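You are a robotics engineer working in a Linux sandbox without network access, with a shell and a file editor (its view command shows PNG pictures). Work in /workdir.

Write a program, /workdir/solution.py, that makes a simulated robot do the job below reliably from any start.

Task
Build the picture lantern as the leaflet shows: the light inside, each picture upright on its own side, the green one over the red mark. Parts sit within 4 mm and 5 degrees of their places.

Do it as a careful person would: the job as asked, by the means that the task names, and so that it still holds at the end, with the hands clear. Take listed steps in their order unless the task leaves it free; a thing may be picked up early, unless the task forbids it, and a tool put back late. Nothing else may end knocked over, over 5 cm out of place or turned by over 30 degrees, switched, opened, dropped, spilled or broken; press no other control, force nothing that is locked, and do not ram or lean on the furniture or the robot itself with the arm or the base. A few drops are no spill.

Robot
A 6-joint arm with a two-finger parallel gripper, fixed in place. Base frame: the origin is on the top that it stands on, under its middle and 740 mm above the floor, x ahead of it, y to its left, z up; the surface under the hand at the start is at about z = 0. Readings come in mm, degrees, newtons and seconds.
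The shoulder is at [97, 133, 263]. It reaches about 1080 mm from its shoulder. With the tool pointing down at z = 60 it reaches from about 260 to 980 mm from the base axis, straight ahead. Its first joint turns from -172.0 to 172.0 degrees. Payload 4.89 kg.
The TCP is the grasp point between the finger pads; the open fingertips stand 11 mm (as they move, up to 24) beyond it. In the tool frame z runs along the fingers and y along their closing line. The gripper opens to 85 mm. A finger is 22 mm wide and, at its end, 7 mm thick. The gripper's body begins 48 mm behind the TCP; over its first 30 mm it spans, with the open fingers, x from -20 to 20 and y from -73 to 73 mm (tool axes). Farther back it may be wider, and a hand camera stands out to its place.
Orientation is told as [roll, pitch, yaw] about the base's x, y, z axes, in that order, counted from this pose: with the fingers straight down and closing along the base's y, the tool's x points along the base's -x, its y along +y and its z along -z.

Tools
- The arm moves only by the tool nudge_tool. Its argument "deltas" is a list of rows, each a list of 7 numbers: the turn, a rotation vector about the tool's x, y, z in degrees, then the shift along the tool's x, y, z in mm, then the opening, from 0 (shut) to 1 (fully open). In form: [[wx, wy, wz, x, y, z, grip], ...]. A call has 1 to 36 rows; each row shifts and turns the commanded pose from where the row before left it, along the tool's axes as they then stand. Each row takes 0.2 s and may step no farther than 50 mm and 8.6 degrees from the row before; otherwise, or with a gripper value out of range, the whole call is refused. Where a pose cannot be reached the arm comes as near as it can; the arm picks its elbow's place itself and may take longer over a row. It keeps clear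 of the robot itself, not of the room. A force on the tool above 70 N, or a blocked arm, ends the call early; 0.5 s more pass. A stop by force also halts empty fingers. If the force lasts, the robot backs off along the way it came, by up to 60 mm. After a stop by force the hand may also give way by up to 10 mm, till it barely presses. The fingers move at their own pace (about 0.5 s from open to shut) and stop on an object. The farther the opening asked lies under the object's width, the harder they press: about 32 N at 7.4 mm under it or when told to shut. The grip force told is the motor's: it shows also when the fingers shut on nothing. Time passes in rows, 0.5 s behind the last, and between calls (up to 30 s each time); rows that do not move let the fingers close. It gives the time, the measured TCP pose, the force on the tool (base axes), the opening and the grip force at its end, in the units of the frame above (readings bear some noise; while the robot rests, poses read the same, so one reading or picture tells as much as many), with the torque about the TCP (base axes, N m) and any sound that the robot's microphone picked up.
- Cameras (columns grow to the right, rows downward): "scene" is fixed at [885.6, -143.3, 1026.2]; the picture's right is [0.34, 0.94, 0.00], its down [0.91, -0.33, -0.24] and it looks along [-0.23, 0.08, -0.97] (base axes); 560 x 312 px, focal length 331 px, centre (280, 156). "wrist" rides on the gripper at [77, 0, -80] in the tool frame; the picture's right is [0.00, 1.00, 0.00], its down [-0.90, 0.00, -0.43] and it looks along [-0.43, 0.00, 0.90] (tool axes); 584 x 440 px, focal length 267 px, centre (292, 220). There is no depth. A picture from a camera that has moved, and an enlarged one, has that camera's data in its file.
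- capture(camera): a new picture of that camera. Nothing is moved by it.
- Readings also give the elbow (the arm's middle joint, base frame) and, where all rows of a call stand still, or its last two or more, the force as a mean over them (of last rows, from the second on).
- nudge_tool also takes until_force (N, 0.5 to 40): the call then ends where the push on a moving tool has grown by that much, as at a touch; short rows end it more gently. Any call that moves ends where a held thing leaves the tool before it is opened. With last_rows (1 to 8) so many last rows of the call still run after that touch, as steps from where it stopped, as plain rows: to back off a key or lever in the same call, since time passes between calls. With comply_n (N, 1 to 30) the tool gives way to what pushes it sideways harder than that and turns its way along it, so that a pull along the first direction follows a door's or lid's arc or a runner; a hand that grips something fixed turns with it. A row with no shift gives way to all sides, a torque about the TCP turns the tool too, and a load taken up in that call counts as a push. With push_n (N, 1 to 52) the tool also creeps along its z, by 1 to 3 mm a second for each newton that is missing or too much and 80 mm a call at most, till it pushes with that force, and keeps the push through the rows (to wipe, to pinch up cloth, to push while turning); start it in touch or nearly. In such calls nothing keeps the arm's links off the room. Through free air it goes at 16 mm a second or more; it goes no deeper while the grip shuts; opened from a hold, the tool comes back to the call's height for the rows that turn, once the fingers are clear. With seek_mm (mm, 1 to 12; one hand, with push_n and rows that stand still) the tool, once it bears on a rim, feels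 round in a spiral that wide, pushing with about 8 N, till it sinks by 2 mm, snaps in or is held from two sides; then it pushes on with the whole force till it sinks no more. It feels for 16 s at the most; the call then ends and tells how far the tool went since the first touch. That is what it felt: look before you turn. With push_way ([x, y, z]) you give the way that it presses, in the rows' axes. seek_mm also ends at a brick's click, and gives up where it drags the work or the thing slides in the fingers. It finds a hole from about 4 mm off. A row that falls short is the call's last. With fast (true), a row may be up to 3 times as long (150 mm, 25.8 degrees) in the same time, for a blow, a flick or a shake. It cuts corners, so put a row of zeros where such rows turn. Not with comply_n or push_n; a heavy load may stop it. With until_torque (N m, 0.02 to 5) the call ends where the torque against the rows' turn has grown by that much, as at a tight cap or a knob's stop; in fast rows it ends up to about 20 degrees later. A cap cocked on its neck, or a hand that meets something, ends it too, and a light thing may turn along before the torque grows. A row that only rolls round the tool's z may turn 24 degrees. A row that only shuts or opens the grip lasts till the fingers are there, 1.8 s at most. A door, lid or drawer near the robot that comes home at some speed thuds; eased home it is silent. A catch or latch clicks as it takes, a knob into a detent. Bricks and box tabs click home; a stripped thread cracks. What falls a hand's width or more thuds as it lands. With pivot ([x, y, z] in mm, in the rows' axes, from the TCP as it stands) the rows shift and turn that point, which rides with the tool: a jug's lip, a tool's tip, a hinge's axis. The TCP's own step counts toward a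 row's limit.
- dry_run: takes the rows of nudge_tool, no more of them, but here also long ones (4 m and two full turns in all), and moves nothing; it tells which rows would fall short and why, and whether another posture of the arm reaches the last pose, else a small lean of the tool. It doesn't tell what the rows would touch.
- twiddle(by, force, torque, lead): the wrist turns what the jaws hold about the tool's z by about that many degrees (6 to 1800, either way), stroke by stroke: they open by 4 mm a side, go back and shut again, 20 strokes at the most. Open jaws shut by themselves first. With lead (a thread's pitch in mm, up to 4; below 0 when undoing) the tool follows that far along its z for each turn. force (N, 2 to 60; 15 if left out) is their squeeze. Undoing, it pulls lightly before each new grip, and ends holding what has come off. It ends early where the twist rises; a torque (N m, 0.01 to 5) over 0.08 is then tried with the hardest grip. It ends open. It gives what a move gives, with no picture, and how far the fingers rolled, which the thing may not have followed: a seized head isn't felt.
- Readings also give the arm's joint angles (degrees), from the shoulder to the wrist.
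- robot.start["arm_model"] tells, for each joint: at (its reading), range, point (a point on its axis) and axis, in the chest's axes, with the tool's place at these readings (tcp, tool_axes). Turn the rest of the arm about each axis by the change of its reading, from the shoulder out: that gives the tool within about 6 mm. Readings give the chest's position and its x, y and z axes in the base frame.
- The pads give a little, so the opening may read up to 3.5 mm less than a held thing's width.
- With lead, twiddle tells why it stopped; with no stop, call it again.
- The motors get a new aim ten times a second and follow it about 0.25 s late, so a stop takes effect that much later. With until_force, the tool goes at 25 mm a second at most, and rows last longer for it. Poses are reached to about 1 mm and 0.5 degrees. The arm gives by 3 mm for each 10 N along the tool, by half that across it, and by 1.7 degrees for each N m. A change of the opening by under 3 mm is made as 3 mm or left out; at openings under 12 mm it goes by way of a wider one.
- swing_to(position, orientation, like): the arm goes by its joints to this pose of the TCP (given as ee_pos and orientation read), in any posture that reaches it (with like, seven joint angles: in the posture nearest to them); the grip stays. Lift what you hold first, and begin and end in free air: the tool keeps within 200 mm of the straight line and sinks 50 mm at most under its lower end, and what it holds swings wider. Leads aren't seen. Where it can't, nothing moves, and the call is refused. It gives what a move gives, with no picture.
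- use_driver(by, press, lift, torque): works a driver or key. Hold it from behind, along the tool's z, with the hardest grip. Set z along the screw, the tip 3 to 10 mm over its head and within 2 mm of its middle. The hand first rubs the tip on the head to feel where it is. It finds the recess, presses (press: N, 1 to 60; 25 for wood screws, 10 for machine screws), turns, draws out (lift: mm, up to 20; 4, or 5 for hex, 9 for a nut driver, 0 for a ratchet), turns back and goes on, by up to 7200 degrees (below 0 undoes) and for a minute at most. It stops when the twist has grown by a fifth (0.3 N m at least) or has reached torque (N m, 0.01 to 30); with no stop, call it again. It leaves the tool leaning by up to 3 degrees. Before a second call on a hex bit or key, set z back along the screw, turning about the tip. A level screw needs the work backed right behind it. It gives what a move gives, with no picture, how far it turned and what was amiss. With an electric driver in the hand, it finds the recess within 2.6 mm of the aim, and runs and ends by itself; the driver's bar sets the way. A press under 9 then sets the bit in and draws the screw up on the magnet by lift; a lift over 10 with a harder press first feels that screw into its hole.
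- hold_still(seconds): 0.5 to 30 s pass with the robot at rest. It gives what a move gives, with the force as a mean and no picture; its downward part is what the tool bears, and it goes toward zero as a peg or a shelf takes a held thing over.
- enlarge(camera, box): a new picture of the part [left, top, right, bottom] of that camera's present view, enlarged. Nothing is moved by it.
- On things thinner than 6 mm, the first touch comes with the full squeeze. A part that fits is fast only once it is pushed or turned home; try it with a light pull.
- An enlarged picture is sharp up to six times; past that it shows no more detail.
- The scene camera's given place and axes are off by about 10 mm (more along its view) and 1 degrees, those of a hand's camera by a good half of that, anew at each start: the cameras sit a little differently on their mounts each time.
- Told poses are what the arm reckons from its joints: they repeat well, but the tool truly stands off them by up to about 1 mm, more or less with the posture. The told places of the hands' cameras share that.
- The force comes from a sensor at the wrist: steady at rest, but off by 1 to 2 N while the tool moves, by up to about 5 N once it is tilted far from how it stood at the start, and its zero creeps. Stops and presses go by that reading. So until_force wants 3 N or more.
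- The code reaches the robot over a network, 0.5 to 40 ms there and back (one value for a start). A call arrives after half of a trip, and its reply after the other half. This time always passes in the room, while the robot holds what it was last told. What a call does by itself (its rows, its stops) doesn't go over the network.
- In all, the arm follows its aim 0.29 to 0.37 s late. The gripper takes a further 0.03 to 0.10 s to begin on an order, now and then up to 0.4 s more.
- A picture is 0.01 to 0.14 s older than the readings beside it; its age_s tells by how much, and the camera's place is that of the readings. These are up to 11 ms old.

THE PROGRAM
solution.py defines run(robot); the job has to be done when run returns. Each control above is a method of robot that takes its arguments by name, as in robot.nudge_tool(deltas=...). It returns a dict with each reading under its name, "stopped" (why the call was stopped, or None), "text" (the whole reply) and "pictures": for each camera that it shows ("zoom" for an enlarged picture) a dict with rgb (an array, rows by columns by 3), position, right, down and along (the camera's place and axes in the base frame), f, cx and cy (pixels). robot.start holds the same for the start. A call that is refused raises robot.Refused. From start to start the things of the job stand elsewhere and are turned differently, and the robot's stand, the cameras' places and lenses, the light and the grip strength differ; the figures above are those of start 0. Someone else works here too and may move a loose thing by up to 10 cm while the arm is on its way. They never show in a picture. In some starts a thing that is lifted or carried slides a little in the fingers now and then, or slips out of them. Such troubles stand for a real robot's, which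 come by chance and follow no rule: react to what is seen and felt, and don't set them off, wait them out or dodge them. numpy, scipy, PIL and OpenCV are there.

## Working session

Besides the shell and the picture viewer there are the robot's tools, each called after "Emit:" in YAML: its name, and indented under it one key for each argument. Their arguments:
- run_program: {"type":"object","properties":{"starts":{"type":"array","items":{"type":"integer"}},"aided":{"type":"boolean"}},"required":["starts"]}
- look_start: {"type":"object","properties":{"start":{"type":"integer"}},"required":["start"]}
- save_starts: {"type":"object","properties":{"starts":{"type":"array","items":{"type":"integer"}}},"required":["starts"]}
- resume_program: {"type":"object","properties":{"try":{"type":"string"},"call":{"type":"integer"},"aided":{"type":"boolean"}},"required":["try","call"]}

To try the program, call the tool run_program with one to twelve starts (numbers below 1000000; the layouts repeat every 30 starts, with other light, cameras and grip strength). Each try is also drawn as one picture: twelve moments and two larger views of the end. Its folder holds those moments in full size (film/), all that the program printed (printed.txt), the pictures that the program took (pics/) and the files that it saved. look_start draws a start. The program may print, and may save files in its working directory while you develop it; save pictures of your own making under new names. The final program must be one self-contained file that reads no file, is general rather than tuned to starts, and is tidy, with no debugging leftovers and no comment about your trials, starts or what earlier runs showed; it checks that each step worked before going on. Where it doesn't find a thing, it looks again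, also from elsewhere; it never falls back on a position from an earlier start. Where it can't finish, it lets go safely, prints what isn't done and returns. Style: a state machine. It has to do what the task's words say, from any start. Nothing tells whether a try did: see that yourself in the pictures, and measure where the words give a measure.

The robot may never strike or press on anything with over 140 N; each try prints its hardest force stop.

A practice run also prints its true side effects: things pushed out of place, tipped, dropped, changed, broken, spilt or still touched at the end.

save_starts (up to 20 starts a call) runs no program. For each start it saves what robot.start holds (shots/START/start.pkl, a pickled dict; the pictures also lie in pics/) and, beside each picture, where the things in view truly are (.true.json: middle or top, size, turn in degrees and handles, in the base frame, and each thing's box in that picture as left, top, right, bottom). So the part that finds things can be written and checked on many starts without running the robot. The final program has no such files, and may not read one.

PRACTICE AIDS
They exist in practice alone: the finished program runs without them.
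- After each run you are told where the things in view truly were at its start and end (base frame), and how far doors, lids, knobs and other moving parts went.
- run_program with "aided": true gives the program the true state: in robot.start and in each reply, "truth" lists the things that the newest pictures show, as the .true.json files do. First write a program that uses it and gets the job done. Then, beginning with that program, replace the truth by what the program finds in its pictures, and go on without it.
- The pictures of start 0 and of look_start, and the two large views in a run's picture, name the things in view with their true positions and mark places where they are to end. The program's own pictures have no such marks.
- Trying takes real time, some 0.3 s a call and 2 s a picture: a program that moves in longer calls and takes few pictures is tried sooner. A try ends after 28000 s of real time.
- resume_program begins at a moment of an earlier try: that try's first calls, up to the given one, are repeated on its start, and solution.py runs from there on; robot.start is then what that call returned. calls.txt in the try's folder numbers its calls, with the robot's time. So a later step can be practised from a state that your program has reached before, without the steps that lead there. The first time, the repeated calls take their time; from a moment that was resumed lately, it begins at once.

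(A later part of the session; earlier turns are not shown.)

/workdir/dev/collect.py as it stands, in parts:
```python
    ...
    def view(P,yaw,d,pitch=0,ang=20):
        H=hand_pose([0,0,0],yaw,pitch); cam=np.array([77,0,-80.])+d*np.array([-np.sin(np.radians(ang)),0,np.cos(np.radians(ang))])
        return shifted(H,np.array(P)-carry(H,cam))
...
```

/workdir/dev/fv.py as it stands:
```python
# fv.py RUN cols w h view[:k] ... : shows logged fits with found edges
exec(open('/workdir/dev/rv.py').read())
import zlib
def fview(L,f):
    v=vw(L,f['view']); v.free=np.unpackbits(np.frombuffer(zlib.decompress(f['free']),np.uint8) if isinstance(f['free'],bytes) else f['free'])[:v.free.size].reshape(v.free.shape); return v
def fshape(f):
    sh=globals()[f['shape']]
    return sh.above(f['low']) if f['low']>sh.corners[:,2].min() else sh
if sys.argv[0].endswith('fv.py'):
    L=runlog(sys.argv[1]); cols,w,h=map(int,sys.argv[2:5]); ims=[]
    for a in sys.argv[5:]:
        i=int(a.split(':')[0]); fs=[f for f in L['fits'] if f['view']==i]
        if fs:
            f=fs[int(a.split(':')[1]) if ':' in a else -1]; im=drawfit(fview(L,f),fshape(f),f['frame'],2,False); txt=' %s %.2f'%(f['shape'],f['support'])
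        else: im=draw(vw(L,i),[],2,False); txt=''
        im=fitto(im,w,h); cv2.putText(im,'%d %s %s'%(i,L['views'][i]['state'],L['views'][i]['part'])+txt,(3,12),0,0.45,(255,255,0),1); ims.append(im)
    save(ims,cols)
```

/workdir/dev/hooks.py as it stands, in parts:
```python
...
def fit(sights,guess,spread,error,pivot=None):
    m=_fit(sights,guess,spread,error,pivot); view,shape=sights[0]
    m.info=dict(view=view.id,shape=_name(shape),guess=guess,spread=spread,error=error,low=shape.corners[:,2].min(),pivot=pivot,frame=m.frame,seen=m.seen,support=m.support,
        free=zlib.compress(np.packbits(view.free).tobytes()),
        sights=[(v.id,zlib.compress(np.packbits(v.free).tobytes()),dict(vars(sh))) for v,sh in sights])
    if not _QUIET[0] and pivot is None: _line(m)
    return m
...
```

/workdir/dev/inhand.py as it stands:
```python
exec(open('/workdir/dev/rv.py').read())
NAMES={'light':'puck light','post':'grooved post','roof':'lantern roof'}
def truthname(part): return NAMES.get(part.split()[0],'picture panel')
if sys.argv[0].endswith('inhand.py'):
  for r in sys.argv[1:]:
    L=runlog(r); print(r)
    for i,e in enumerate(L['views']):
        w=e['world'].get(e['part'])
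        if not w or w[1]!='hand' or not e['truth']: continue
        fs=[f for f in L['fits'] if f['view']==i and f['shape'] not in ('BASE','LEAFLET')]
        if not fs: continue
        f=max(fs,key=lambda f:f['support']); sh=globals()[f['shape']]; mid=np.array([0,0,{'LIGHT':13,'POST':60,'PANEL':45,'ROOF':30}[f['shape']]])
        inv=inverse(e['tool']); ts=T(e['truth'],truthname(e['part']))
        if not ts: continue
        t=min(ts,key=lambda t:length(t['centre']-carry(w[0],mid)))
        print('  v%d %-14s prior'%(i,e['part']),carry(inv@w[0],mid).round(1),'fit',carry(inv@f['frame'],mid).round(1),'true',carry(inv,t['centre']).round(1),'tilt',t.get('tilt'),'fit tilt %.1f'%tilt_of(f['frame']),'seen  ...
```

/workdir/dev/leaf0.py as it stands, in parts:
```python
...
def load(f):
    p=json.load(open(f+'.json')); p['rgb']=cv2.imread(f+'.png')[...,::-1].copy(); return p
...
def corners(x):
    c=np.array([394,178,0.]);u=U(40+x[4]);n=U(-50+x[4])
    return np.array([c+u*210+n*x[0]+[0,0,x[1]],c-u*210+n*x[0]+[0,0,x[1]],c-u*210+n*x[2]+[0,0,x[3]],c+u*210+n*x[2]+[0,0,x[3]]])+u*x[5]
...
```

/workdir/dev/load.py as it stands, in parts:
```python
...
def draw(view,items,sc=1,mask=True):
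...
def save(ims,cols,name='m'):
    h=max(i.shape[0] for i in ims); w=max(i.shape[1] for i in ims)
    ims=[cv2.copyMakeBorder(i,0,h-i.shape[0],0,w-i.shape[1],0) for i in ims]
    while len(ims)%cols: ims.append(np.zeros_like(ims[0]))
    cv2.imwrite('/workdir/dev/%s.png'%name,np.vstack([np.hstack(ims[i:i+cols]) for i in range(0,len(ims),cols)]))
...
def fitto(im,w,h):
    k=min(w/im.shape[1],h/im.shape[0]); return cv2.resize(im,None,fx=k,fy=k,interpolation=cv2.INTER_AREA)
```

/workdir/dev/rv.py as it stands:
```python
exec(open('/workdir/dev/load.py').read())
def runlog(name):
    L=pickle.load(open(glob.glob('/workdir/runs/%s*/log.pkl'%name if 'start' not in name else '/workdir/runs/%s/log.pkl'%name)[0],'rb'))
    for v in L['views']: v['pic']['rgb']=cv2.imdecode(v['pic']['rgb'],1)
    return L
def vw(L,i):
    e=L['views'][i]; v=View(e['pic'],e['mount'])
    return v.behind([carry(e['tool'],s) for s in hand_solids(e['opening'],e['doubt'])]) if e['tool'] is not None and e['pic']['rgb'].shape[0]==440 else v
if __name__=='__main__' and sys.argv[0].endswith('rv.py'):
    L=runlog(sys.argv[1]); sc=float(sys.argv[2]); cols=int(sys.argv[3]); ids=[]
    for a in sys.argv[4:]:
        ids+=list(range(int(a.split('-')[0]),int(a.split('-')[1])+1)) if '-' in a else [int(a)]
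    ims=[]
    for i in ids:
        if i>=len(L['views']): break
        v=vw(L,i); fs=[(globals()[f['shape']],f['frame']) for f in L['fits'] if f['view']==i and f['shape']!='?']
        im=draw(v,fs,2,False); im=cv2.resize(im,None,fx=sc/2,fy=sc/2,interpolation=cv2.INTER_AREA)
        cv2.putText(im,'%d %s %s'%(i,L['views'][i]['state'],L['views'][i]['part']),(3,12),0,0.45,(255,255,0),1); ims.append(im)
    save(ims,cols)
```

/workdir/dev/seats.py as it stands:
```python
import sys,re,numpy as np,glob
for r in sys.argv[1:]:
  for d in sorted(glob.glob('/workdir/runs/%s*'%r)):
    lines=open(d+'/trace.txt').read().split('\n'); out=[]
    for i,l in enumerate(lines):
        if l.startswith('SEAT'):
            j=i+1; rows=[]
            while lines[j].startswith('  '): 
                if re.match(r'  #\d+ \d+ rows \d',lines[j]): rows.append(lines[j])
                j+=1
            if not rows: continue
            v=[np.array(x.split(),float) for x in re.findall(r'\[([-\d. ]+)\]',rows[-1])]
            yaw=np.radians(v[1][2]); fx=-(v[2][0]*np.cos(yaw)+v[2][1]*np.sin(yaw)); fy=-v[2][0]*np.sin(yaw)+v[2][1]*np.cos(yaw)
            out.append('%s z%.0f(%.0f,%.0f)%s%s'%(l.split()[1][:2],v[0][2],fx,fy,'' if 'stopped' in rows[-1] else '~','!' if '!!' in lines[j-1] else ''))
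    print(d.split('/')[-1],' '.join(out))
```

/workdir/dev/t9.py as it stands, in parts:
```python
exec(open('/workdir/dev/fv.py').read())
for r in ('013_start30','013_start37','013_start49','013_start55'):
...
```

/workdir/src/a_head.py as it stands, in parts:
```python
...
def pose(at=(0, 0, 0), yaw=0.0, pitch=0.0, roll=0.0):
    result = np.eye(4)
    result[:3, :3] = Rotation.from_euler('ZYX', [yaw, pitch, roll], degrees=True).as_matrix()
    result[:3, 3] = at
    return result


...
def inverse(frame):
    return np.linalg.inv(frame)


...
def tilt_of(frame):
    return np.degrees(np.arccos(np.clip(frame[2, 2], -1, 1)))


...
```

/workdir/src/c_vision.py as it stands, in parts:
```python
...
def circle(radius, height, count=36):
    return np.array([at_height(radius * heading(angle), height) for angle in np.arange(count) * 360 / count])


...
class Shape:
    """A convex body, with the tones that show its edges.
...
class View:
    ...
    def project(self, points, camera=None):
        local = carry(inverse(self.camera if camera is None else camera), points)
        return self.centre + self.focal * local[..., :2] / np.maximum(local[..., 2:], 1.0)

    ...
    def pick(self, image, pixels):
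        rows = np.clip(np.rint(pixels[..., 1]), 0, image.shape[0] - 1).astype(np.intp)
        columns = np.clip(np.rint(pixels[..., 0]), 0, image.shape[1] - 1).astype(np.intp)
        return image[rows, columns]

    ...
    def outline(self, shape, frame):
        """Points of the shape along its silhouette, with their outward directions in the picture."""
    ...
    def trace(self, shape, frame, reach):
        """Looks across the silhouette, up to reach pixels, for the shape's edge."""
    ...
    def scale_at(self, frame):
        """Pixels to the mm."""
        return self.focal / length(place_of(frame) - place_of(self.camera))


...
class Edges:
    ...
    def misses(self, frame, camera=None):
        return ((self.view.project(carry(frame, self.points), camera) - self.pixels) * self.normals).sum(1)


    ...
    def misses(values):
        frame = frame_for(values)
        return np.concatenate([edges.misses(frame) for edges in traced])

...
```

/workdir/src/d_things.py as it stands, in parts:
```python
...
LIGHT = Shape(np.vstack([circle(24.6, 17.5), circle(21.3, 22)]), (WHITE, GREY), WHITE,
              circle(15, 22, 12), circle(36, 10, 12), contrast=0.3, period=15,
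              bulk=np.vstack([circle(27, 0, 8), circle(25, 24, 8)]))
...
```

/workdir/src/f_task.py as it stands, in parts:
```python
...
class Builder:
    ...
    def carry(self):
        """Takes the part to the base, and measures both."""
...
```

Emit:
run_program:
  starts: [31,32,33,34,35,36,38,39,40,41]
  aided: true

```text
start 31: the program ran to its end; ended at 209 s after 118 calls; force stops 0; side effects: none; picture: runs/014_start31/film.png
truly, at the start (base frame, mm): lantern base middle [589.0, 12.0, 17.0], turned 34.0 degrees; puck light middle [689.0, -153.0, 13.0], turned -67.0 degrees; lantern roof middle [321.0, -252.0, 34.0], turned 38.0 degrees; grooved post middle [691.0, 164.0, 64.0], turned 45.0 degrees; picture panel middle [821.0, 262.0, 49.0], turned 45.0 degrees; grooved post middle [732.0, 205.0, 64.0], turned 45.0 degrees; picture panel middle [886.0, 197.0, 49.0], turned 45.0 degrees; grooved post middle [755.0, 101.0, 64.0], turned 45.0 degrees; picture panel middle [788.0, 294.0, 49.0], turned 45.0 degrees; grooved post middle [796.0, 142.0, 64.0], turned 45.0 degrees; picture panel middle [852.0, 231.0, 49.0], turned 45.0 degrees; leaflet middle [374.0, 149.0, 133.0], turned 50.0 degrees; lantern panel tray middle [790.0, 200.0, 11.0], turned 45.0 degrees; lantern roof tray middle [356.0, -225.0, 5.0], turned 38.0 degrees
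truly, at the end (base frame, mm): lantern base middle [589.0, 12.0, 17.0], turned 34.0 degrees; puck light middle [589.0, 12.0, 39.0], turned -50.0 degrees; lantern roof middle [321.0, -252.0, 34.0], turned 38.0 degrees; grooved post middle [691.0, 164.0, 64.0], turned 45.0 degrees; picture panel middle [821.0, 262.0, 49.0], turned 45.0 degrees; grooved post middle [732.0, 205.0, 64.0], turned 45.0 degrees; picture panel middle [886.0, 197.0, 49.0], turned 45.0 degrees; grooved post middle [755.0, 101.0, 64.0], turned 45.0 degrees; picture panel middle [788.0, 294.0, 49.0], turned 45.0 degrees; grooved post middle [796.0, 142.0, 64.0], turned 45.0 degrees; picture panel middle [852.0, 231.0, 49.0], turned 45.0 degrees; leaflet middle [365.0, 156.0, 133.0], turned 49.0 degrees
SEAT (light): it stopped 6 mm over its seat
SEAT (light): it stopped 6 mm over its seat
SEAT (light): it stopped 6 mm over its seat
SEAT (light): it stopped 9 mm over its seat
SEAT (light): it stopped 9 mm over its seat
SEAT (light): it stopped 8 mm over its seat
SEAT (light): it stopped 4 mm over its seat
SEAT (light): it stopped 9 mm over its seat
Not done: light, post 1, post 2, post 3, post 4, blue picture, orange picture, yellow picture, green picture, roof.
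calls 118 pictures 30 real s 245

start 32: the program ran to its end; ended at 410 s after 253 calls; force stops 0; side effects: none; picture: runs/014_start32/film.png
truly, at the start (base frame, mm): lantern base middle [562.0, -37.0, 17.0], turned 65.0 degrees; puck light middle [354.0, -204.0, 17.0], turned 62.0 degrees; lantern roof middle [269.0, -296.0, 34.0], turned 40.0 degrees; grooved post middle [652.0, 122.0, 64.0], turned 48.0 degrees; picture panel middle [776.0, 227.0, 49.0], turned 48.0 degrees; grooved post middle [690.0, 165.0, 64.0], turned 48.0 degrees; picture panel middle [845.0, 166.0, 49.0], turned 48.0 degrees; grooved post middle [719.0, 62.0, 64.0], turned 48.0 degrees; picture panel middle [741.0, 257.0, 49.0], turned 48.0 degrees; grooved post middle [758.0, 105.0, 64.0], turned 48.0 degrees; picture panel middle [809.0, 198.0, 49.0], turned 48.0 degrees; leaflet middle [358.0, 181.0, 133.0], turned 53.0 degrees; lantern panel tray middle [749.0, 163.0, 11.0], turned 48.0 degrees
truly, at the end (base frame, mm): lantern base middle [562.0, -37.0, 17.0], turned 65.0 degrees; lantern roof middle [562.0, -37.0, 148.0], turned 65.0 degrees; grooved post middle [584.0, -97.0, 66.0], turned -25.0 degrees; picture panel middle [521.0, -17.0, 71.0], turned -115.0 degrees; grooved post middle [621.0, -15.0, 66.0], turned 65.0 degrees; grooved post middle [502.0, -59.0, 66.0], turned -115.0 degrees; picture panel middle [580.0, 4.0, 71.0], turned -25.0 degrees; grooved post middle [540.0, 23.0, 66.0], turned 155.0 degrees; picture panel middle [603.0, -56.0, 71.0], turned 65.0 degrees; label printer lid middle [137.0, 542.0, 279.0], turned to -0.0 degrees (shut 0.0, open 92.0); leaflet middle [351.0, 186.0, 133.0], turned 52.0 degrees; label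 printer middle [110.0, 566.0, 195.0], turned -135.0 degrees
truly, parts that move: label printer lid turns from 0 (shut) to 92 (open) degrees: -0 at the start, -0 to -0 on the way, -0 at the end
The lantern is built.
calls 253 pictures 56 real s 500

start 33: the program ran to its end; ended at 379 s after 233 calls; force stops 0; side effects: none; picture: runs/014_start33/film.png
truly, at the start (base frame, mm): lantern base middle [605.0, 10.0, 17.0], turned 42.0 degrees; puck light middle [634.0, -188.0, 13.0], turned 104.0 degrees; lantern roof middle [341.0, -279.0, 34.0], turned 62.0 degrees; grooved post middle [700.0, 178.0, 64.0], turned 48.0 degrees; picture panel middle [824.0, 283.0, 49.0], turned 48.0 degrees; grooved post middle [739.0, 221.0, 64.0], turned 48.0 degrees; picture panel middle [893.0, 222.0, 49.0], turned 48.0 degrees; grooved post middle [768.0, 118.0, 64.0], turned 48.0 degrees; picture panel middle [790.0, 314.0, 49.0], turned 48.0 degrees; grooved post middle [806.0, 162.0, 64.0], turned 48.0 degrees; picture panel middle [857.0, 254.0, 49.0], turned 48.0 degrees; leaflet middle [374.0, 169.0, 133.0], turned 39.0 degrees; lantern panel tray middle [797.0, 219.0, 11.0], turned 48.0 degrees
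truly, at the end (base frame, mm): lantern base middle [605.0, 10.0, 17.0], turned 42.0 degrees; puck light middle [605.0, 10.0, 39.0], turned 116.0 degrees; lantern roof middle [341.0, -279.0, 34.0], turned 62.0 degrees; grooved post middle [601.0, -54.0, 66.0], turned -48.0 degrees; picture panel middle [575.0, 43.0, 71.0], turned -138.0 degrees; grooved post middle [668.0, 7.0, 66.0], turned -48.0 degrees; picture panel middle [572.0, -21.0, 71.0], turned -48.0 degrees; grooved post middle [541.0, 13.0, 66.0], turned -138.0 degrees; picture panel middle [638.0, 40.0, 71.0], turned 133.0 degrees; grooved post middle [607.0, 73.0, 66.0], turned 132.0 degrees; picture panel middle [635.0, -22.0, 71.0], turned 42.0 degrees; leaflet middle [373.0, 170.0, 133.0], turned 39.0 degrees; label printer lid middle [172.0, 577.0, 279.0], turned to -0.0 degrees (shut 0.0, open 92.0); label printer middle [145.0, 601.0, 195.0], turned -135.0 degrees
truly, parts that move: label printer lid turns from 0 (shut) to 92 (open) degrees: -0 at the start, -0 to -0 on the way, -0 at the end
CARRY (green picture): the base is not in sight
CARRY (green picture): the base is not in sight
CARRY (green picture): the base is not in sight
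CARRY (green picture): the base is not in sight
Not done: green picture, roof.
calls 233 pictures 56 real s 473

start 34: the program ran to its end; ended at 339 s after 229 calls; force stops 0; side effects: none; picture: runs/014_start34/film.png
truly, at the start (base frame, mm): lantern base middle [682.0, 62.0, 17.0], turned 81.0 degrees; puck light middle [711.0, -133.0, 13.0], turned 92.0 degrees; lantern roof middle [411.0, -199.0, 34.0], turned 46.0 degrees; grooved post middle [755.0, 234.0, 64.0], turned 43.0 degrees; picture panel middle [889.0, 326.0, 49.0], turned 43.0 degrees; grooved post middle [798.0, 273.0, 64.0], turned 43.0 degrees; picture panel middle [952.0, 259.0, 49.0], turned 43.0 degrees; grooved post middle [816.0, 168.0, 64.0], turned 43.0 degrees; picture panel middle [858.0, 360.0, 49.0], turned 43.0 degrees; grooved post middle [859.0, 207.0, 64.0], turned 43.0 degrees; picture panel middle [919.0, 294.0, 49.0], turned 43.0 degrees; lantern roof tray middle [442.0, -167.0, 5.0], turned 46.0 degrees; leaflet middle [454.0, 234.0, 133.0], turned 39.0 degrees
truly, at the end (base frame, mm): lantern base middle [682.0, 62.0, 17.0], turned 81.0 degrees; puck light middle [682.0, 62.0, 39.0], turned 114.0 degrees; lantern roof middle [411.0, -199.0, 34.0], turned 46.0 degrees; grooved post middle [719.0, 10.0, 66.0], turned -9.0 degrees; picture panel middle [638.0, 70.0, 71.0], turned -99.0 degrees; grooved post middle [733.0, 99.0, 66.0], turned -9.0 degrees; picture panel middle [884.0, 211.0, 21.0], turned 9.0 degrees; grooved post middle [631.0, 25.0, 66.0], turned -99.0 degrees; picture panel middle [859.0, 359.0, 49.0], turned 43.0 degrees; grooved post middle [644.0, 113.0, 66.0], turned 81.0 degrees; picture panel middle [920.0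, 293.0, 49.0], turned 43.0 degrees; leaflet middle [449.0, 240.0, 133.0], turned 38.0 degrees
CARRY (orange picture): a move ended early (stopped in row 9: the held thing left the tool; the commanded pose is now the measured one)
CARRY (orange picture): a move ended early (stopped in row 14: the held thing left the tool; the commanded pose is now the measured one)
GRASP (orange picture): it is not between the fingers
GRASP (orange picture): it is not between the fingers
Not done: orange picture, yellow picture, green picture, roof.
calls 229 pictures 48 real s 389

start 35: the program ran to its end; ended at 336 s after 210 calls; force stops 0; side effects: none; picture: runs/014_start35/film.png
truly, at the start (base frame, mm): lantern base middle [604.0, 51.0, 17.0], turned 53.0 degrees; puck light middle [454.0, -134.0, 17.0], turned 64.0 degrees; lantern roof middle [329.0, -197.0, 34.0], turned 35.0 degrees; grooved post middle [679.0, 226.0, 64.0], turned 45.0 degrees; picture panel middle [809.0, 324.0, 49.0], turned 45.0 degrees; grooved post middle [720.0, 267.0, 64.0], turned 45.0 degrees; picture panel middle [874.0, 259.0, 49.0], turned 45.0 degrees; grooved post middle [742.0, 163.0, 64.0], turned 45.0 degrees; picture panel middle [776.0, 356.0, 49.0], turned 45.0 degrees; grooved post middle [783.0, 204.0, 64.0], turned 45.0 degrees; picture panel middle [840.0, 293.0, 49.0], turned 45.0 degrees; leaflet middle [401.0, 256.0, 133.0], turned 34.0 degrees
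truly, at the end (base frame, mm): lantern base middle [604.0, 51.0, 17.0], turned 53.0 degrees; puck light middle [605.0, 51.0, 39.0], turned 87.0 degrees; lantern roof middle [329.0, -198.0, 34.0], turned 35.0 degrees; grooved post middle [613.0, -12.0, 66.0], turned -37.0 degrees; picture panel middle [569.0, 79.0, 71.0], turned -127.0 degrees; grooved post middle [667.0, 60.0, 66.0], turned -37.0 degrees; picture panel middle [578.0, 15.0, 71.0], turned -37.0 degrees; grooved post middle [541.0, 42.0, 66.0], turned -127.0 degrees; picture panel middle [631.0, 88.0, 71.0], turned 143.0 degrees; grooved post middle [596.0, 114.0, 66.0], turned 53.0 degrees; picture panel middle [844.0, 289.0, 49.0], turned 46.0 degrees; leaflet middle [396.0, 262.0, 133.0], turned 34.0 degrees; label printer middle [145.0, 672.0, 195.0], turned -135.0 degrees
CARRY (yellow picture): the base is not in sight
CARRY (yellow picture): the base is not in sight
CARRY (yellow picture): the base is not in sight
CARRY (yellow picture): the base is not in sight
Not done: yellow picture, green picture, roof.
calls 210 pictures 50 real s 424

start 36: the program ran to its end; ended at 354 s after 220 calls; force stops 0; side effects: none; picture: runs/014_start36/film.png
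truly, at the start (base frame, mm): lantern base middle [598.0, 7.0, 17.0], turned 16.0 degrees; puck light middle [436.0, -32.0, 13.0], turned 150.0 degrees; lantern roof middle [317.0, -245.0, 34.0], turned 48.0 degrees; grooved post middle [679.0, 156.0, 64.0], turned 45.0 degrees; picture panel middle [809.0, 253.0, 49.0], turned 45.0 degrees; grooved post middle [720.0, 197.0, 64.0], turned 45.0 degrees; picture panel middle [874.0, 188.0, 49.0], turned 45.0 degrees; grooved post middle [742.0, 92.0, 64.0], turned 45.0 degrees; picture panel middle [776.0, 286.0, 49.0], turned 45.0 degrees; grooved post middle [783.0, 133.0, 64.0], turned 45.0 degrees; picture panel middle [840.0, 222.0, 49.0], turned 45.0 degrees; leaflet middle [397.0, 194.0, 133.0], turned 41.0 degrees; lantern panel tray middle [778.0, 191.0, 11.0], turned 45.0 degrees
truly, at the end (base frame, mm): lantern base middle [598.0, 7.0, 17.0], turned 16.0 degrees; puck light middle [599.0, 7.0, 39.0], turned 166.0 degrees; lantern roof middle [317.0, -245.0, 34.0], turned 48.0 degrees; grooved post middle [568.0, -49.0, 66.0], turned -74.0 degrees; picture panel middle [586.0, 50.0, 71.0], turned -164.0 degrees; grooved post middle [654.0, -24.0, 66.0], turned 16.0 degrees; picture panel middle [555.0, -5.0, 71.0], turned -74.0 degrees; grooved post middle [543.0, 37.0, 66.0], turned 106.0 degrees; picture panel middle [641.0, 20.0, 71.0], turned 106.0 degrees; grooved post middle [629.0, 62.0, 66.0], turned 106.0 degrees; picture panel middle [842.0, 220.0, 49.0], turned 45.0 degrees; leaflet middle [388.0, 204.0, 133.0], turned 41.0 degrees
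CARRY (yellow picture): the base is not in sight
CARRY (yellow picture): the base is not in sight
CARRY (yellow picture): the base is not in sight
CARRY (yellow picture): the base is not in sight
Not done: yellow picture, green picture, roof.
calls 220 pictures 54 real s 442

start 38: the program ran to its end; ended at 416 s after 253 calls; force stops 0; side effects: none; picture: runs/014_start38/film.png
truly, at the start (base frame, mm): lantern base middle [467.0, -297.0, 17.0], turned 23.0 degrees; puck light middle [652.0, -485.0, 13.0], turned 73.0 degrees; lantern roof middle [139.0, -298.0, 34.0], turned -4.0 degrees; grooved post middle [697.0, -276.0, 64.0], turned 1.0 degrees; picture panel middle [858.0, -295.0, 49.0], turned 1.0 degrees; grooved post middle [755.0, -275.0, 64.0], turned 1.0 degrees; picture panel middle [860.0, -387.0, 49.0], turned 1.0 degrees; grooved post middle [699.0, -366.0, 64.0], turned 1.0 degrees; picture panel middle [857.0, -249.0, 49.0], turned 1.0 degrees; grooved post middle [757.0, -365.0, 64.0], turned 1.0 degrees; picture panel middle [859.0, -339.0, 49.0], turned 1.0 degrees; leaflet middle [517.0, -22.0, 133.0], turned 7.0 degrees; lantern panel tray middle [793.0, -319.0, 11.0], turned 1.0 degrees
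truly, at the end (base frame, mm): lantern base middle [467.0, -297.0, 17.0], turned 23.0 degrees; lantern roof middle [467.0, -297.0, 148.0], turned 24.0 degrees; grooved post middle [444.0, -356.0, 66.0], turned -66.0 degrees; picture panel middle [449.0, -256.0, 71.0], turned -157.0 degrees; grooved post middle [526.0, -320.0, 66.0], turned -67.0 degrees; picture panel middle [426.0, -316.0, 71.0], turned -67.0 degrees; grooved post middle [408.0, -273.0, 66.0], turned -157.0 degrees; picture panel middle [509.0, -278.0, 71.0], turned 113.0 degrees; grooved post middle [490.0, -238.0, 66.0], turned 24.0 degrees; label printer lid middle [630.0, 386.0, 279.0], turned to -0.0 degrees (shut 0.0, open 92.0); leaflet middle [515.0, -7.0, 133.0], turned 6.0 degrees; label printer middle [628.0, 422.0, 195.0], turned 180.0 degrees
truly, parts that move: label printer lid turns from 0 (shut) to 92 (open) degrees: -0 at the start, -0 to -0 on the way, -0 at the end
The lantern is built.
calls 253 pictures 56 real s 531

start 39: the program ran to its end; ended at 407 s after 251 calls; force stops 0; side effects: none; picture: runs/014_start39/film.png
truly, at the start (base frame, mm): lantern base middle [620.0, -24.0, 17.0], turned 58.0 degrees; puck light middle [455.0, 1.0, 13.0], turned 44.0 degrees; lantern roof middle [337.0, -258.0, 34.0], turned 39.0 degrees; grooved post middle [693.0, 177.0, 64.0], turned 42.0 degrees; picture panel middle [828.0, 268.0, 49.0], turned 42.0 degrees; grooved post middle [736.0, 216.0, 64.0], turned 42.0 degrees; picture panel middle [890.0, 200.0, 49.0], turned 42.0 degrees; grooved post middle [754.0, 110.0, 64.0], turned 42.0 degrees; picture panel middle [797.0, 302.0, 49.0], turned 42.0 degrees; grooved post middle [797.0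, 149.0, 64.0], turned 42.0 degrees; picture panel middle [858.0, 235.0, 49.0], turned 42.0 degrees; leaflet middle [416.0, 204.0, 133.0], turned 45.0 degrees; lantern panel tray middle [794.0, 207.0, 11.0], turned 42.0 degrees
truly, at the end (base frame, mm): lantern base middle [620.0, -24.0, 17.0], turned 58.0 degrees; lantern roof middle [620.0, -24.0, 148.0], turned 58.0 degrees; grooved post middle [635.0, -86.0, 66.0], turned -32.0 degrees; picture panel middle [583.0, -1.0, 71.0], turned -122.0 degrees; grooved post middle [682.0, -10.0, 66.0], turned -31.0 degrees; grooved post middle [559.0, -39.0, 66.0], turned -122.0 degrees; grooved post middle [606.0, 38.0, 66.0], turned 58.0 degrees; picture panel middle [659.0, -48.0, 71.0], turned 59.0 degrees; leaflet middle [412.0, 208.0, 133.0], turned 44.0 degrees
The lantern is built.
calls 251 pictures 56 real s 510

start 40: the program ran to its end; ended at 334 s after 214 calls; force stops 0; side effects: none; picture: runs/014_start40/film.png
truly, at the start (base frame, mm): lantern base middle [700.0, 55.0, 17.0], turned 48.0 degrees; puck light middle [734.0, -92.0, 13.0], turned 179.0 degrees; lantern roof middle [407.0, -192.0, 34.0], turned 39.0 degrees; grooved post middle [749.0, 226.0, 64.0], turned 45.0 degrees; picture panel middle [880.0, 324.0, 49.0], turned 45.0 degrees; grooved post middle [790.0, 267.0, 64.0], turned 45.0 degrees; picture panel middle [945.0, 259.0, 49.0], turned 45.0 degrees; grooved post middle [813.0, 163.0, 64.0], turned 45.0 degrees; picture panel middle [847.0, 357.0, 49.0], turned 45.0 degrees; grooved post middle [854.0, 204.0, 64.0], turned 45.0 degrees; picture panel middle [911.0, 293.0, 49.0], turned 45.0 degrees; lantern roof tray middle [442.0, -164.0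, 5.0], turned 39.0 degrees; leaflet middle [435.0, 231.0, 133.0], turned 47.0 degrees
truly, at the end (base frame, mm): lantern base middle [700.0, 55.0, 17.0], turned 48.0 degrees; puck light middle [701.0, 55.0, 39.0], turned -163.0 degrees; lantern roof middle [407.0, -192.0, 34.0], turned 39.0 degrees; grooved post middle [704.0, -9.0, 66.0], turned -42.0 degrees; picture panel middle [667.0, 85.0, 71.0], turned -132.0 degrees; grooved post middle [764.0, 58.0, 66.0], turned -42.0 degrees; picture panel middle [671.0, 22.0, 71.0], turned -42.0 degrees; grooved post middle [637.0, 51.0, 66.0], turned -132.0 degrees; picture panel middle [731.0, 88.0, 71.0], turned 138.0 degrees; grooved post middle [697.0, 118.0, 66.0], turned 48.0 degrees; picture panel middle [910.0, 294.0, 49.0], turned 45.0 degrees; leaflet middle [429.0, 235.0, 133.0], turned 46.0 degrees
CARRY (yellow picture): the base is not in sight
CARRY (yellow picture): the base is not in sight
CARRY (yellow picture): the base is not in sight
CARRY (yellow picture): the base is not in sight
Not done: yellow picture, green picture, roof.
calls 214 pictures 51 real s 416

start 41: the program ran to its end; ended at 337 s after 210 calls; force stops 0; side effects: none; picture: runs/014_start41/film.png
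truly, at the start (base frame, mm): lantern base middle [587.0, 69.0, 17.0], turned 27.0 degrees; puck light middle [726.0, 14.0, 13.0], turned 156.0 degrees; lantern roof middle [360.0, -163.0, 34.0], turned 45.0 degrees; grooved post middle [714.0, 262.0, 64.0], turned 45.0 degrees; picture panel middle [844.0, 359.0, 49.0], turned 45.0 degrees; grooved post middle [755.0, 303.0, 64.0], turned 45.0 degrees; picture panel middle [909.0, 294.0, 49.0], turned 45.0 degrees; grooved post middle [778.0, 198.0, 64.0], turned 45.0 degrees; picture panel middle [812.0, 392.0, 49.0], turned 45.0 degrees; grooved post middle [819.0, 239.0, 64.0], turned 45.0 degrees; picture panel middle [875.0, 328.0, 49.0], turned 45.0 degrees; lantern roof tray middle [392.0, -131.0, 5.0], turned 45.0 degrees; leaflet middle [445.0, 248.0, 133.0], turned 45.0 degrees
truly, at the end (base frame, mm): lantern base middle [587.0, 69.0, 17.0], turned 27.0 degrees; puck light middle [587.0, 69.0, 39.0], turned 168.0 degrees; lantern roof middle [360.0, -163.0, 34.0], turned 45.0 degrees; grooved post middle [567.0, 9.0, 66.0], turned -63.0 degrees; picture panel middle [567.0, 109.0, 71.0], turned -152.0 degrees; grooved post middle [648.0, 50.0, 66.0], turned 27.0 degrees; picture panel middle [548.0, 49.0, 71.0], turned -63.0 degrees; grooved post middle [527.0, 89.0, 66.0], turned 117.0 degrees; picture panel middle [627.0, 90.0, 71.0], turned 117.0 degrees; grooved post middle [607.0, 130.0, 66.0], turned 27.0 degrees; picture panel middle [881.0, 323.0, 49.0], turned 45.0 degrees; leaflet middle [435.0, 256.0, 133.0], turned 44.0 degrees
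CARRY (yellow picture): the base is not in sight
CARRY (yellow picture): the base is not in sight
CARRY (yellow picture): the base is not in sight
CARRY (yellow picture): the base is not in sight
Not done: yellow picture, green picture, roof.
calls 210 pictures 50 real s 419
```

```bash
cd /workdir; for s in 33 35 36 40 41; do grep -m1 -B6 'not in sight' runs/014_start$s/trace.txt | grep fit | head -1 | cut -c1-150; done; python3 dev/seats.py 014; cat > dev/fv2.py <<'EOF'
# fv2.py cols w h run:view[:k] ... : logged fits with all their sights
exec(open('/workdir/dev/fv.py').read())
def sights_of(L,f):
    out=[]
    for vid,free,sh in f['sights']:
        v=vw(L,vid); v.free=np.unpackbits(np.frombuffer(zlib.decompress(free),np.uint8))[:v.free.size].reshape(v.free.shape)
        out.append((v,Shape(**{k:x for k,x in sh.items() if k in Shape.__dataclass_fields__})))
    return out
def drawall(ss,fr,sc=2):
    im=draw(ss[0][0],[],sc)
    scale=max(v.scale_at(fr@pose(sh.corners.mean(0))) for v,sh in ss); slack=max(1.5,0.6*scale)
    for v,sh in ss:
        if v.rgb is not ss[0][0].rgb and not np.array_equal(v.rgb,ss[0][0].rgb): continue
        pts,_=v.outline(sh,fr); px=v.project(carry(fr,pts))
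        for p in px[v.pick(v.free,px)>0]: cv2.circle(im,tuple(int(x) for x in (p+.5)*sc),2,(0,0,255),-1)
        e=v.trace(sh,fr,1.6*slack)
        for p,m in zip(v.project(carry(fr,e.points)),e.misses(fr)): cv2.circle(im,tuple(int(x) for x in (p+.5)*sc),2,(0,255,0) if abs(m)<slack else (0,255,255),-1)
    return im
_C={}
def RL(r):
    if r not in _C: _C[r]=runlog(r)
    return _C[r]
if sys.argv[0].endswith('fv2.py'):
    cols,w,h=map(int,sys.argv[1:4]); ims=[]
    for a in sys.argv[4:]:
        a=a.split(':'); L=RL(a[0]); i=int(a[1]); fs=[f for f in L['fits'] if f['view']==i]
        if fs and not (len(a)>2 and a[2]=='n'):
            f=fs[int(a[2]) if len(a)>2 else 0]; im=drawall(sights_of(L,f),f['frame']); txt=' %s %.2f'%(f['shape'],f['support'])
        else: im=draw(vw(L,i),[],2,False); txt=''
        im=fitto(im,w,h); cv2.putText(im,'%s %d %s %s'%(a[0][9:],i,L['views'][i]['state'],L['views'][i]['part'])+txt,(3,12),0,0.45,(255,255,0),1); ims.append(im)
    save(ims,cols)
EOF
```

```text
    fit v47 BASE seen 0.16 sup 0.56 mer 0.47 d [ 0.6 -0.8  0.   0.   0.   0.1] at [604.8  10.    0. ] yaw 42.2 tilt 0.0
    fit v41 BASE seen 0.16 sup 0.56 mer 0.52 d [ 0.1  2.3  0.   0.   0.  -0.1] at [603.6  52.    0. ] yaw 52.8 tilt 0.0
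    fit v45 BASE seen 0.14 sup 0.39 mer 0.36 d [-0.4  2.4  0.   0.   0.  -0. ] at [599.1   9.    0. ] yaw 16.0 tilt 0.0
    fit v42 BASE seen 0.17 sup 0.51 mer 0.46 d [-0.5  1.7  0.   0.   0.  -0. ] at [697.3  54.7   0. ] yaw 48.1 tilt 0.0
    fit v41 BASE seen 0.17 sup 0.53 mer 0.51 d [-0.1  2.7  0.   0.   0.   0. ] at [587.5  71.    0. ] yaw 27.1 tilt 0.0
014_start31 li z63(0,-0)! li z63(-0,0)! li z62(0,0)! li z64(-0,0)! li z64(-0,-0)! li z64(-1,0)! li z60(0,0)! li z65(0,0)!
014_start32 li z55(-0,0) po z113(-0,-1) po z113(-1,-0) po z112(-1,0) po z112(-1,-1) bl z107(0,-0) or z108(0,-0) ye z107(0,0) gr z108(-0,1) ro z181(-0,-0)
014_start33 li z57(-1,1) po z112(0,-0) po z112(-1,1) po z112(-1,0) po z112(-0,-1) bl z106(-1,-0) or z114(-0,-0) ye z107(0,-1)
014_start34 li z60(0,-1) po z112(0,-0) po z112(0,1) po z112(-1,-0) po z112(-1,2) bl z107(1,-0)
014_start35 li z55(1,0) po z112(-1,0) po z112(-1,-1) po z112(0,-0) po z112(-2,-1) bl z107(0,0) or z110(-1,-0)
014_start36 li z56(0,-0) po z112(-0,0) po z112(-0,-1) po z114(0,-0) po z112(-0,-0) bl z107(-0,0) or z106(-0,-0)
014_start38 li z59(0,-0) po z112(-0,-1) po z112(-0,-1) po z112(0,-0) po z112(-1,-1) bl z107(-0,-0) or z107(2,-0) ye z107(-0,0) gr z107(0,0) ro z181(0,-0)
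014_start39 li z55(0,0) po z113(1,-0) po z112(0,0) po z112(-1,-0) po z112(-1,0) bl z108(1,-0) or z107(0,0) ye z107(-0,-0) gr z107(-0,1) ro z181(-0,0)
014_start40 li z57(-0,-0) po z112(0,0) po z112(-1,0) po z112(-1,-1) po z113(-0,-0) bl z121(1,0) or z107(-1,1)
014_start41 li z56(-0,-0) po z111(-2,0) po z112(-2,-1) po z112(-0,0) po z113(-0,-0) bl z107(1,0) or z107(0,-1)
```

```bash
cd /workdir && python3 dev/fv2.py 3 620 470 014_start33:47 014_start35:41 014_start36:45 014_start32:53 014_start31:15 014_start31:17; python3 dev/inhand.py 014_start31 014_start34 014_start33 014_start40 014_start35 014_start38 | awk '{print}' | cut -c1-150 | grep -v 'post' | head -50
```

```text
014_start31
  v14 light          prior [ 0.3 -0.  17.3] fit [ 1.3 -1.3 18.7] true [-0.4  0.3 19.1] tilt 0 fit tilt 2.6 seen 0.76 sup 0.91
  v16 light          prior [ 1.3 -1.3 18.7] fit [ 2.  -1.3 17.9] true [-0.5  0.1 18.9] tilt 3 fit tilt 0.5 seen 0.75 sup 0.95
  v18 light          prior [ 2.  -1.3 17.9] fit [ 2.7 -1.4 17. ] true [-0.1 -0.6 18.8] tilt 4 fit tilt 0.3 seen 0.74 sup 0.97
  v20 light          prior [ 2.7 -1.4 17. ] fit [ 3.2 -1.6 16.4] true [-0.1 -0.8 18.9] tilt 6 fit tilt 0.7 seen 0.73 sup 0.91
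  v22 light          prior [ 3.2 -1.6 16.4] fit [ 3.  -1.4 16.4] true [-0.6 -0.3 18.9] tilt 5 fit tilt 0.3 seen 0.73 sup 0.94
  v24 light          prior [ 3.  -1.4 16.4] fit [ 2.7 -1.3 16.6] true [-0.8 -0.3 18.9] tilt 5 fit tilt 0.3 seen 0.73 sup 1.00
  v26 light          prior [ 2.7 -1.3 16.6] fit [ 2.5 -1.2 17.1] true [-0.6  0.6 18.6] tilt 5 fit tilt 0.3 seen 0.74 sup 1.00
  v28 light          prior [ 2.5 -1.2 17.1] fit [ 2.7 -1.5 16.8] true [-0.5 -0.1 19.2] tilt 4 fit tilt 0.1 seen 0.73 sup 0.98
014_start34
  v15 light          prior [-0.1  0.  17. ] fit [ 0.1 -1.2 18.7] true [-1.3 -0.6 18.1] tilt 0 fit tilt 2.2 seen 0.75 sup 0.94
  v35 blue picture   prior [-0.5 -0.  35.6] fit [-2.6 -1.2 35.2] true [-1.8  0.  36.1] tilt 0 fit tilt 0.1 seen 1.00 sup 0.83
014_start33
  v16 light          prior [ 0.3 -0.1 17. ] fit [-0.4 -0.8 19.3] true [-0.5 -0.  18.4] tilt 0 fit tilt 1.6 seen 0.77 sup 0.99
  v36 blue picture   prior [-0.1 -0.  35.8] fit [-1.1 -0.7 35. ] true [-1.1 -0.4 35.5] tilt 0 fit tilt 0.7 seen 1.00 sup 0.95
  v40 orange picture prior [ 0.1 -0.  35.7] fit [ 0.5 -1.1 35.1] true [-0.4  0.1 38.2] tilt 0 fit tilt 0.3 seen 1.00 sup 0.92
  v44 yellow picture prior [-0.1 -0.  36. ] fit [-0.7  0.2 35.7] true [-0.6 -0.3 36.5] tilt 0 fit tilt 0.4 seen 1.00 sup 0.74
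014_start40
  v15 light          prior [ 0.2  0.1 17.3] fit [ 0.4 -1.2 19. ] true [-0.7 -0.1 17.5] tilt 0 fit tilt 2.1 seen 0.75 sup 0.97
  v35 blue picture   prior [ 0.3  0.  36.2] fit [-1.2 -0.3 48.4] true [-0.7  0.1 49.4] tilt 0 fit tilt 0.8 seen 1.00 sup 0.92
  v39 orange picture prior [ 6.7 -0.  34.9] fit [ 5.7 -1.7 34.8] true [ 4.5  0.1 35.1] tilt 0 fit tilt 0.6 seen 1.00 sup 0.95
014_start35
  v14 light          prior [ 0.4  0.  16.7] fit [ 1.2 -1.5 17.5] true [ 1.7 -0.  16.2] tilt 0 fit tilt 2.1 seen 0.77 sup 0.78
  v34 blue picture   prior [-0.   0.  35.9] fit [ 0.6  1.  35. ] true [ 0.3  0.1 35.4] tilt 0 fit tilt 0.1 seen 1.00 sup 0.90
  v38 orange picture prior [ 0.6 -0.  35.8] fit [ 0.3 -0.7 35.1] true [ 1.  -0.4 35.6] tilt 0 fit tilt 0.3 seen 1.00 sup 0.89
014_start38
  v15 light          prior [-0.4  0.1 16.8] fit [-1.   0.8 19.2] true [-3.2  0.1 18.9] tilt 0 fit tilt 2.4 seen 0.78 sup 0.81
  v35 blue picture   prior [-0.2  0.  36.3] fit [ 2.  -1.6 35.6] true [ 0.5 -0.7 36.6] tilt 0 fit tilt 0.6 seen 1.00 sup 0.93
  v39 orange picture prior [-0.2 -0.  35.8] fit [ 2.4  0.5 34.9] true [ 0.9  0.6 36. ] tilt 0 fit tilt 0.9 seen 1.00 sup 0.92
  v43 yellow picture prior [-0.2  0.  35.9] fit [-0.1 -1.2 35. ] true [-0.1  0.1 36.4] tilt 0 fit tilt 0.3 seen 1.00 sup 0.79
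  v48 green picture  prior [ 0.3 -0.  36.5] fit [ 0.9  1.  35.2] true [ 0.6  0.1 36.5] tilt 0 fit tilt 0.5 seen 1.00 sup 0.95
  v53 roof           prior [-0.4 -0.  32.5] fit [-0.6  0.3 32.5] true [-2.   0.2 32.9] tilt 0 fit tilt 0.1 seen 0.69 sup 1.00
```

View /workdir/dev/m.png

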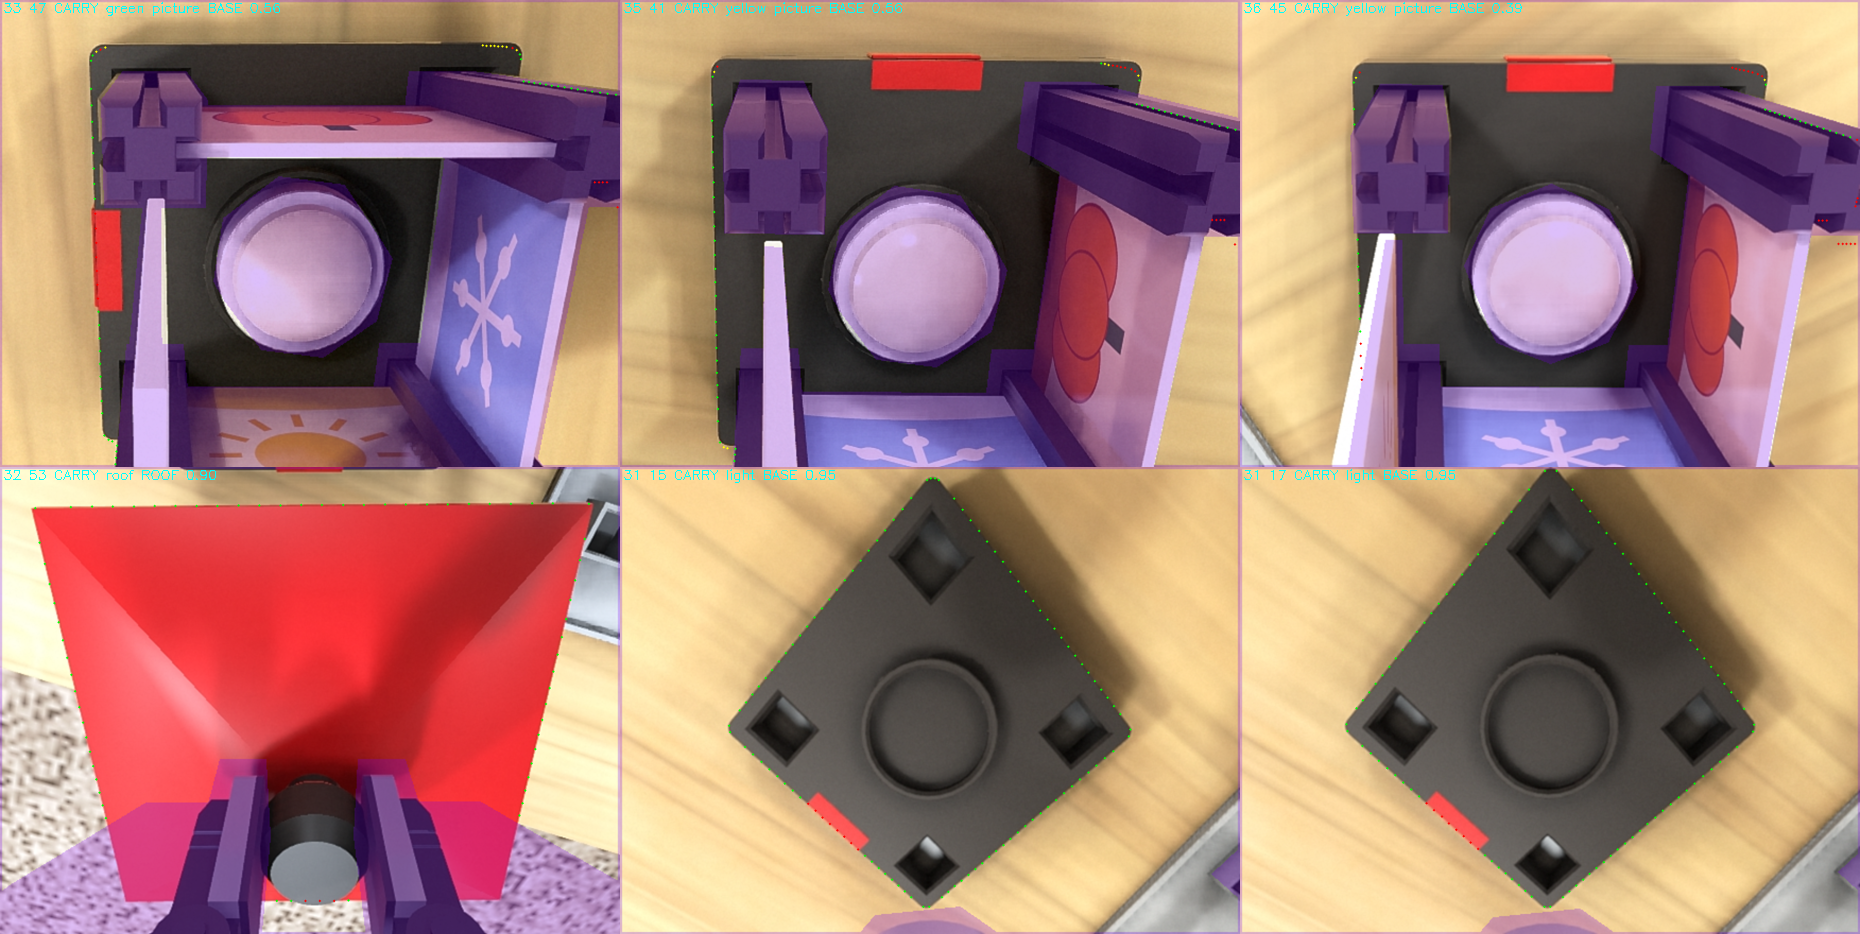

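```bash
cd /workdir && cat > dev/t10.py <<'EOF'
exec(open('/workdir/dev/fv2.py').read())
from scipy.optimize import minimize
D=[]
for r in sorted(glob.glob('/workdir/runs/01[34]_start*')):
    r=r.split('/')[-1]; L=runlog(r)
    f=next(f for f in L['fits'] if f['shape']=='LIGHT' and f['pivot'] is not None)
    e=L['views'][f['view']]; t=T(e['truth'],'puck light')[0]
    D.append((r,fview(L,f),e['world']['light'][0],e['tool'],t))
print(D[0][4])
pickle.dump(D,open('/workdir/dev/puck.pkl','wb'))
EOF
python3 dev/t10.py; cat > dev/t11.py <<'EOF'
exec(open('/workdir/dev/fv2.py').read())
D=pickle.load(open('/workdir/dev/puck.pkl','rb'))
def ev(p,show=False,pitch=0.01):
    sh=replace(LIGHT,corners=np.vstack([circle(p[0],p[1]),circle(25,p[2]),circle(21.3,22)]))
    tot=[];out=[]
    for r,v,g,tool,t in D:
        m=fit([(v,sh)],g,(1.5,1,2,.01,pitch,.01),3,pivot=tool); tot.append(m.merit)
        inv=inverse(tool); out.append(np.r_[carry(inv@m.frame,13*Z)-carry(inv,t['centre']),carry(inv@m.frame,13*Z)-carry(inv@g,13*Z),tilt_of(m.frame),m.support,m.merit])
    if show: print(np.array(out)); print(np.mean(out,0),np.std(out,0))
    return np.mean(tot)
for rb in (24.5,25):
  for zb in (0,1.5,3):
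    print(rb,zb,[round(ev((rb,zb,zt)),2) for zt in (15,16,17,18)])
EOF
python3 dev/t11.py
```

```text
{'name': 'puck light', 'centre': [643.0, -60.0, 162.0], 'size': [50.0, 50.0, 26.0], 'yaw': -108.0, 'tilt': 0, 'foot_top_z': [149.0, 175.0]}
24.5 0 [np.float64(0.38), np.float64(0.38), np.float64(0.41), np.float64(0.49)]
24.5 1.5 [np.float64(0.47), np.float64(0.47), np.float64(0.51), np.float64(0.58)]
24.5 3 [np.float64(0.55), np.float64(0.56), np.float64(0.6), np.float64(0.7)]
25 0 [np.float64(0.35), np.float64(0.35), np.float64(0.4), np.float64(0.45)]
25 1.5 [np.float64(0.45), np.float64(0.46), np.float64(0.5), np.float64(0.57)]
25 3 [np.float64(0.55), np.float64(0.56), np.float64(0.6), np.float64(0.71)]
```

```bash
cd /workdir && cat > dev/t12.py <<'EOF'
exec(open('/workdir/dev/t11.py').read().split('for rb in')[0])
for zb in (3,4,5,6):
    print(zb,['%.2f'%ev((25,zb,zt)) for zt in (17.5,18,18.5,19,20)])
EOF
python3 dev/t12.py
```

```text
3 ['0.65', '0.71', '0.73', '0.68', '0.57']
4 ['0.71', '0.78', '0.80', '0.76', '0.65']
5 ['0.69', '0.77', '0.79', '0.79', '0.72']
6 ['0.63', '0.69', '0.70', '0.72', '0.77']
```

```bash
cd /workdir && cat > dev/t12.py <<'EOF'
exec(open('/workdir/dev/t11.py').read().split('for rb in')[0])
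ev((25,4,18.3),True,0.5)
sh=replace(LIGHT,corners=np.vstack([circle(25,4),circle(25,18.3),circle(21.3,22)]))
ims=[]
for r,v,g,tool,t in D[:12:4]:
    m=fit([(v,sh)],g,(1.5,1,2,.01,.5,.01),3,pivot=tool); ims.append(fitto(drawall([(v,sh)],m.frame)[:,200:1000],600,660))
save(ims,3)
EOF
python3 dev/t12.py
```

```text
[[-1.52 -0.38  2.16 -0.72 -0.28  3.27  0.24  0.9   0.83]
 [-1.22  0.15  2.25  0.24 -0.45  1.62  0.02  0.99  0.91]
 [ 0.72  0.24  1.74  0.4  -0.08  1.59  0.14  0.89  0.83]
 [-0.79 -1.    2.27 -1.52 -0.87  3.28  0.42  0.85  0.73]
 [ 0.33 -1.23  1.41 -0.38 -0.9   3.24  0.27  0.91  0.84]
 [ 0.42  0.58  1.77 -0.09 -0.    1.72  0.38  0.81  0.76]
 [-0.03 -0.71  1.6  -0.86 -0.69  2.96  0.2   0.78  0.69]
 [ 0.52 -0.24  2.18 -0.76 -0.86  3.23  0.4   0.88  0.8 ]
 [-1.27 -1.06  2.38  0.01 -1.07  1.9   0.3   0.96  0.89]
 [-1.2   0.64  1.65 -0.55  0.54  2.01  0.35  0.83  0.73]
 [ 1.48  1.    1.5  -1.31  0.99  3.57  0.3   0.89  0.77]
 [ 1.21 -0.29  2.65 -0.66  0.11  2.16  0.15  0.86  0.77]
 [ 0.44 -0.81  2.81 -0.49 -1.02  3.02  0.25  0.9   0.82]
 [-2.08 -0.7   1.76 -0.6  -0.47  2.91  0.07  1.    0.92]]
[-0.21 -0.27  2.01 -0.52 -0.36  2.61  0.25  0.89  0.81] [1.07 0.67 0.42 0.52 0.59 0.7  0.12 0.06 0.07]
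```

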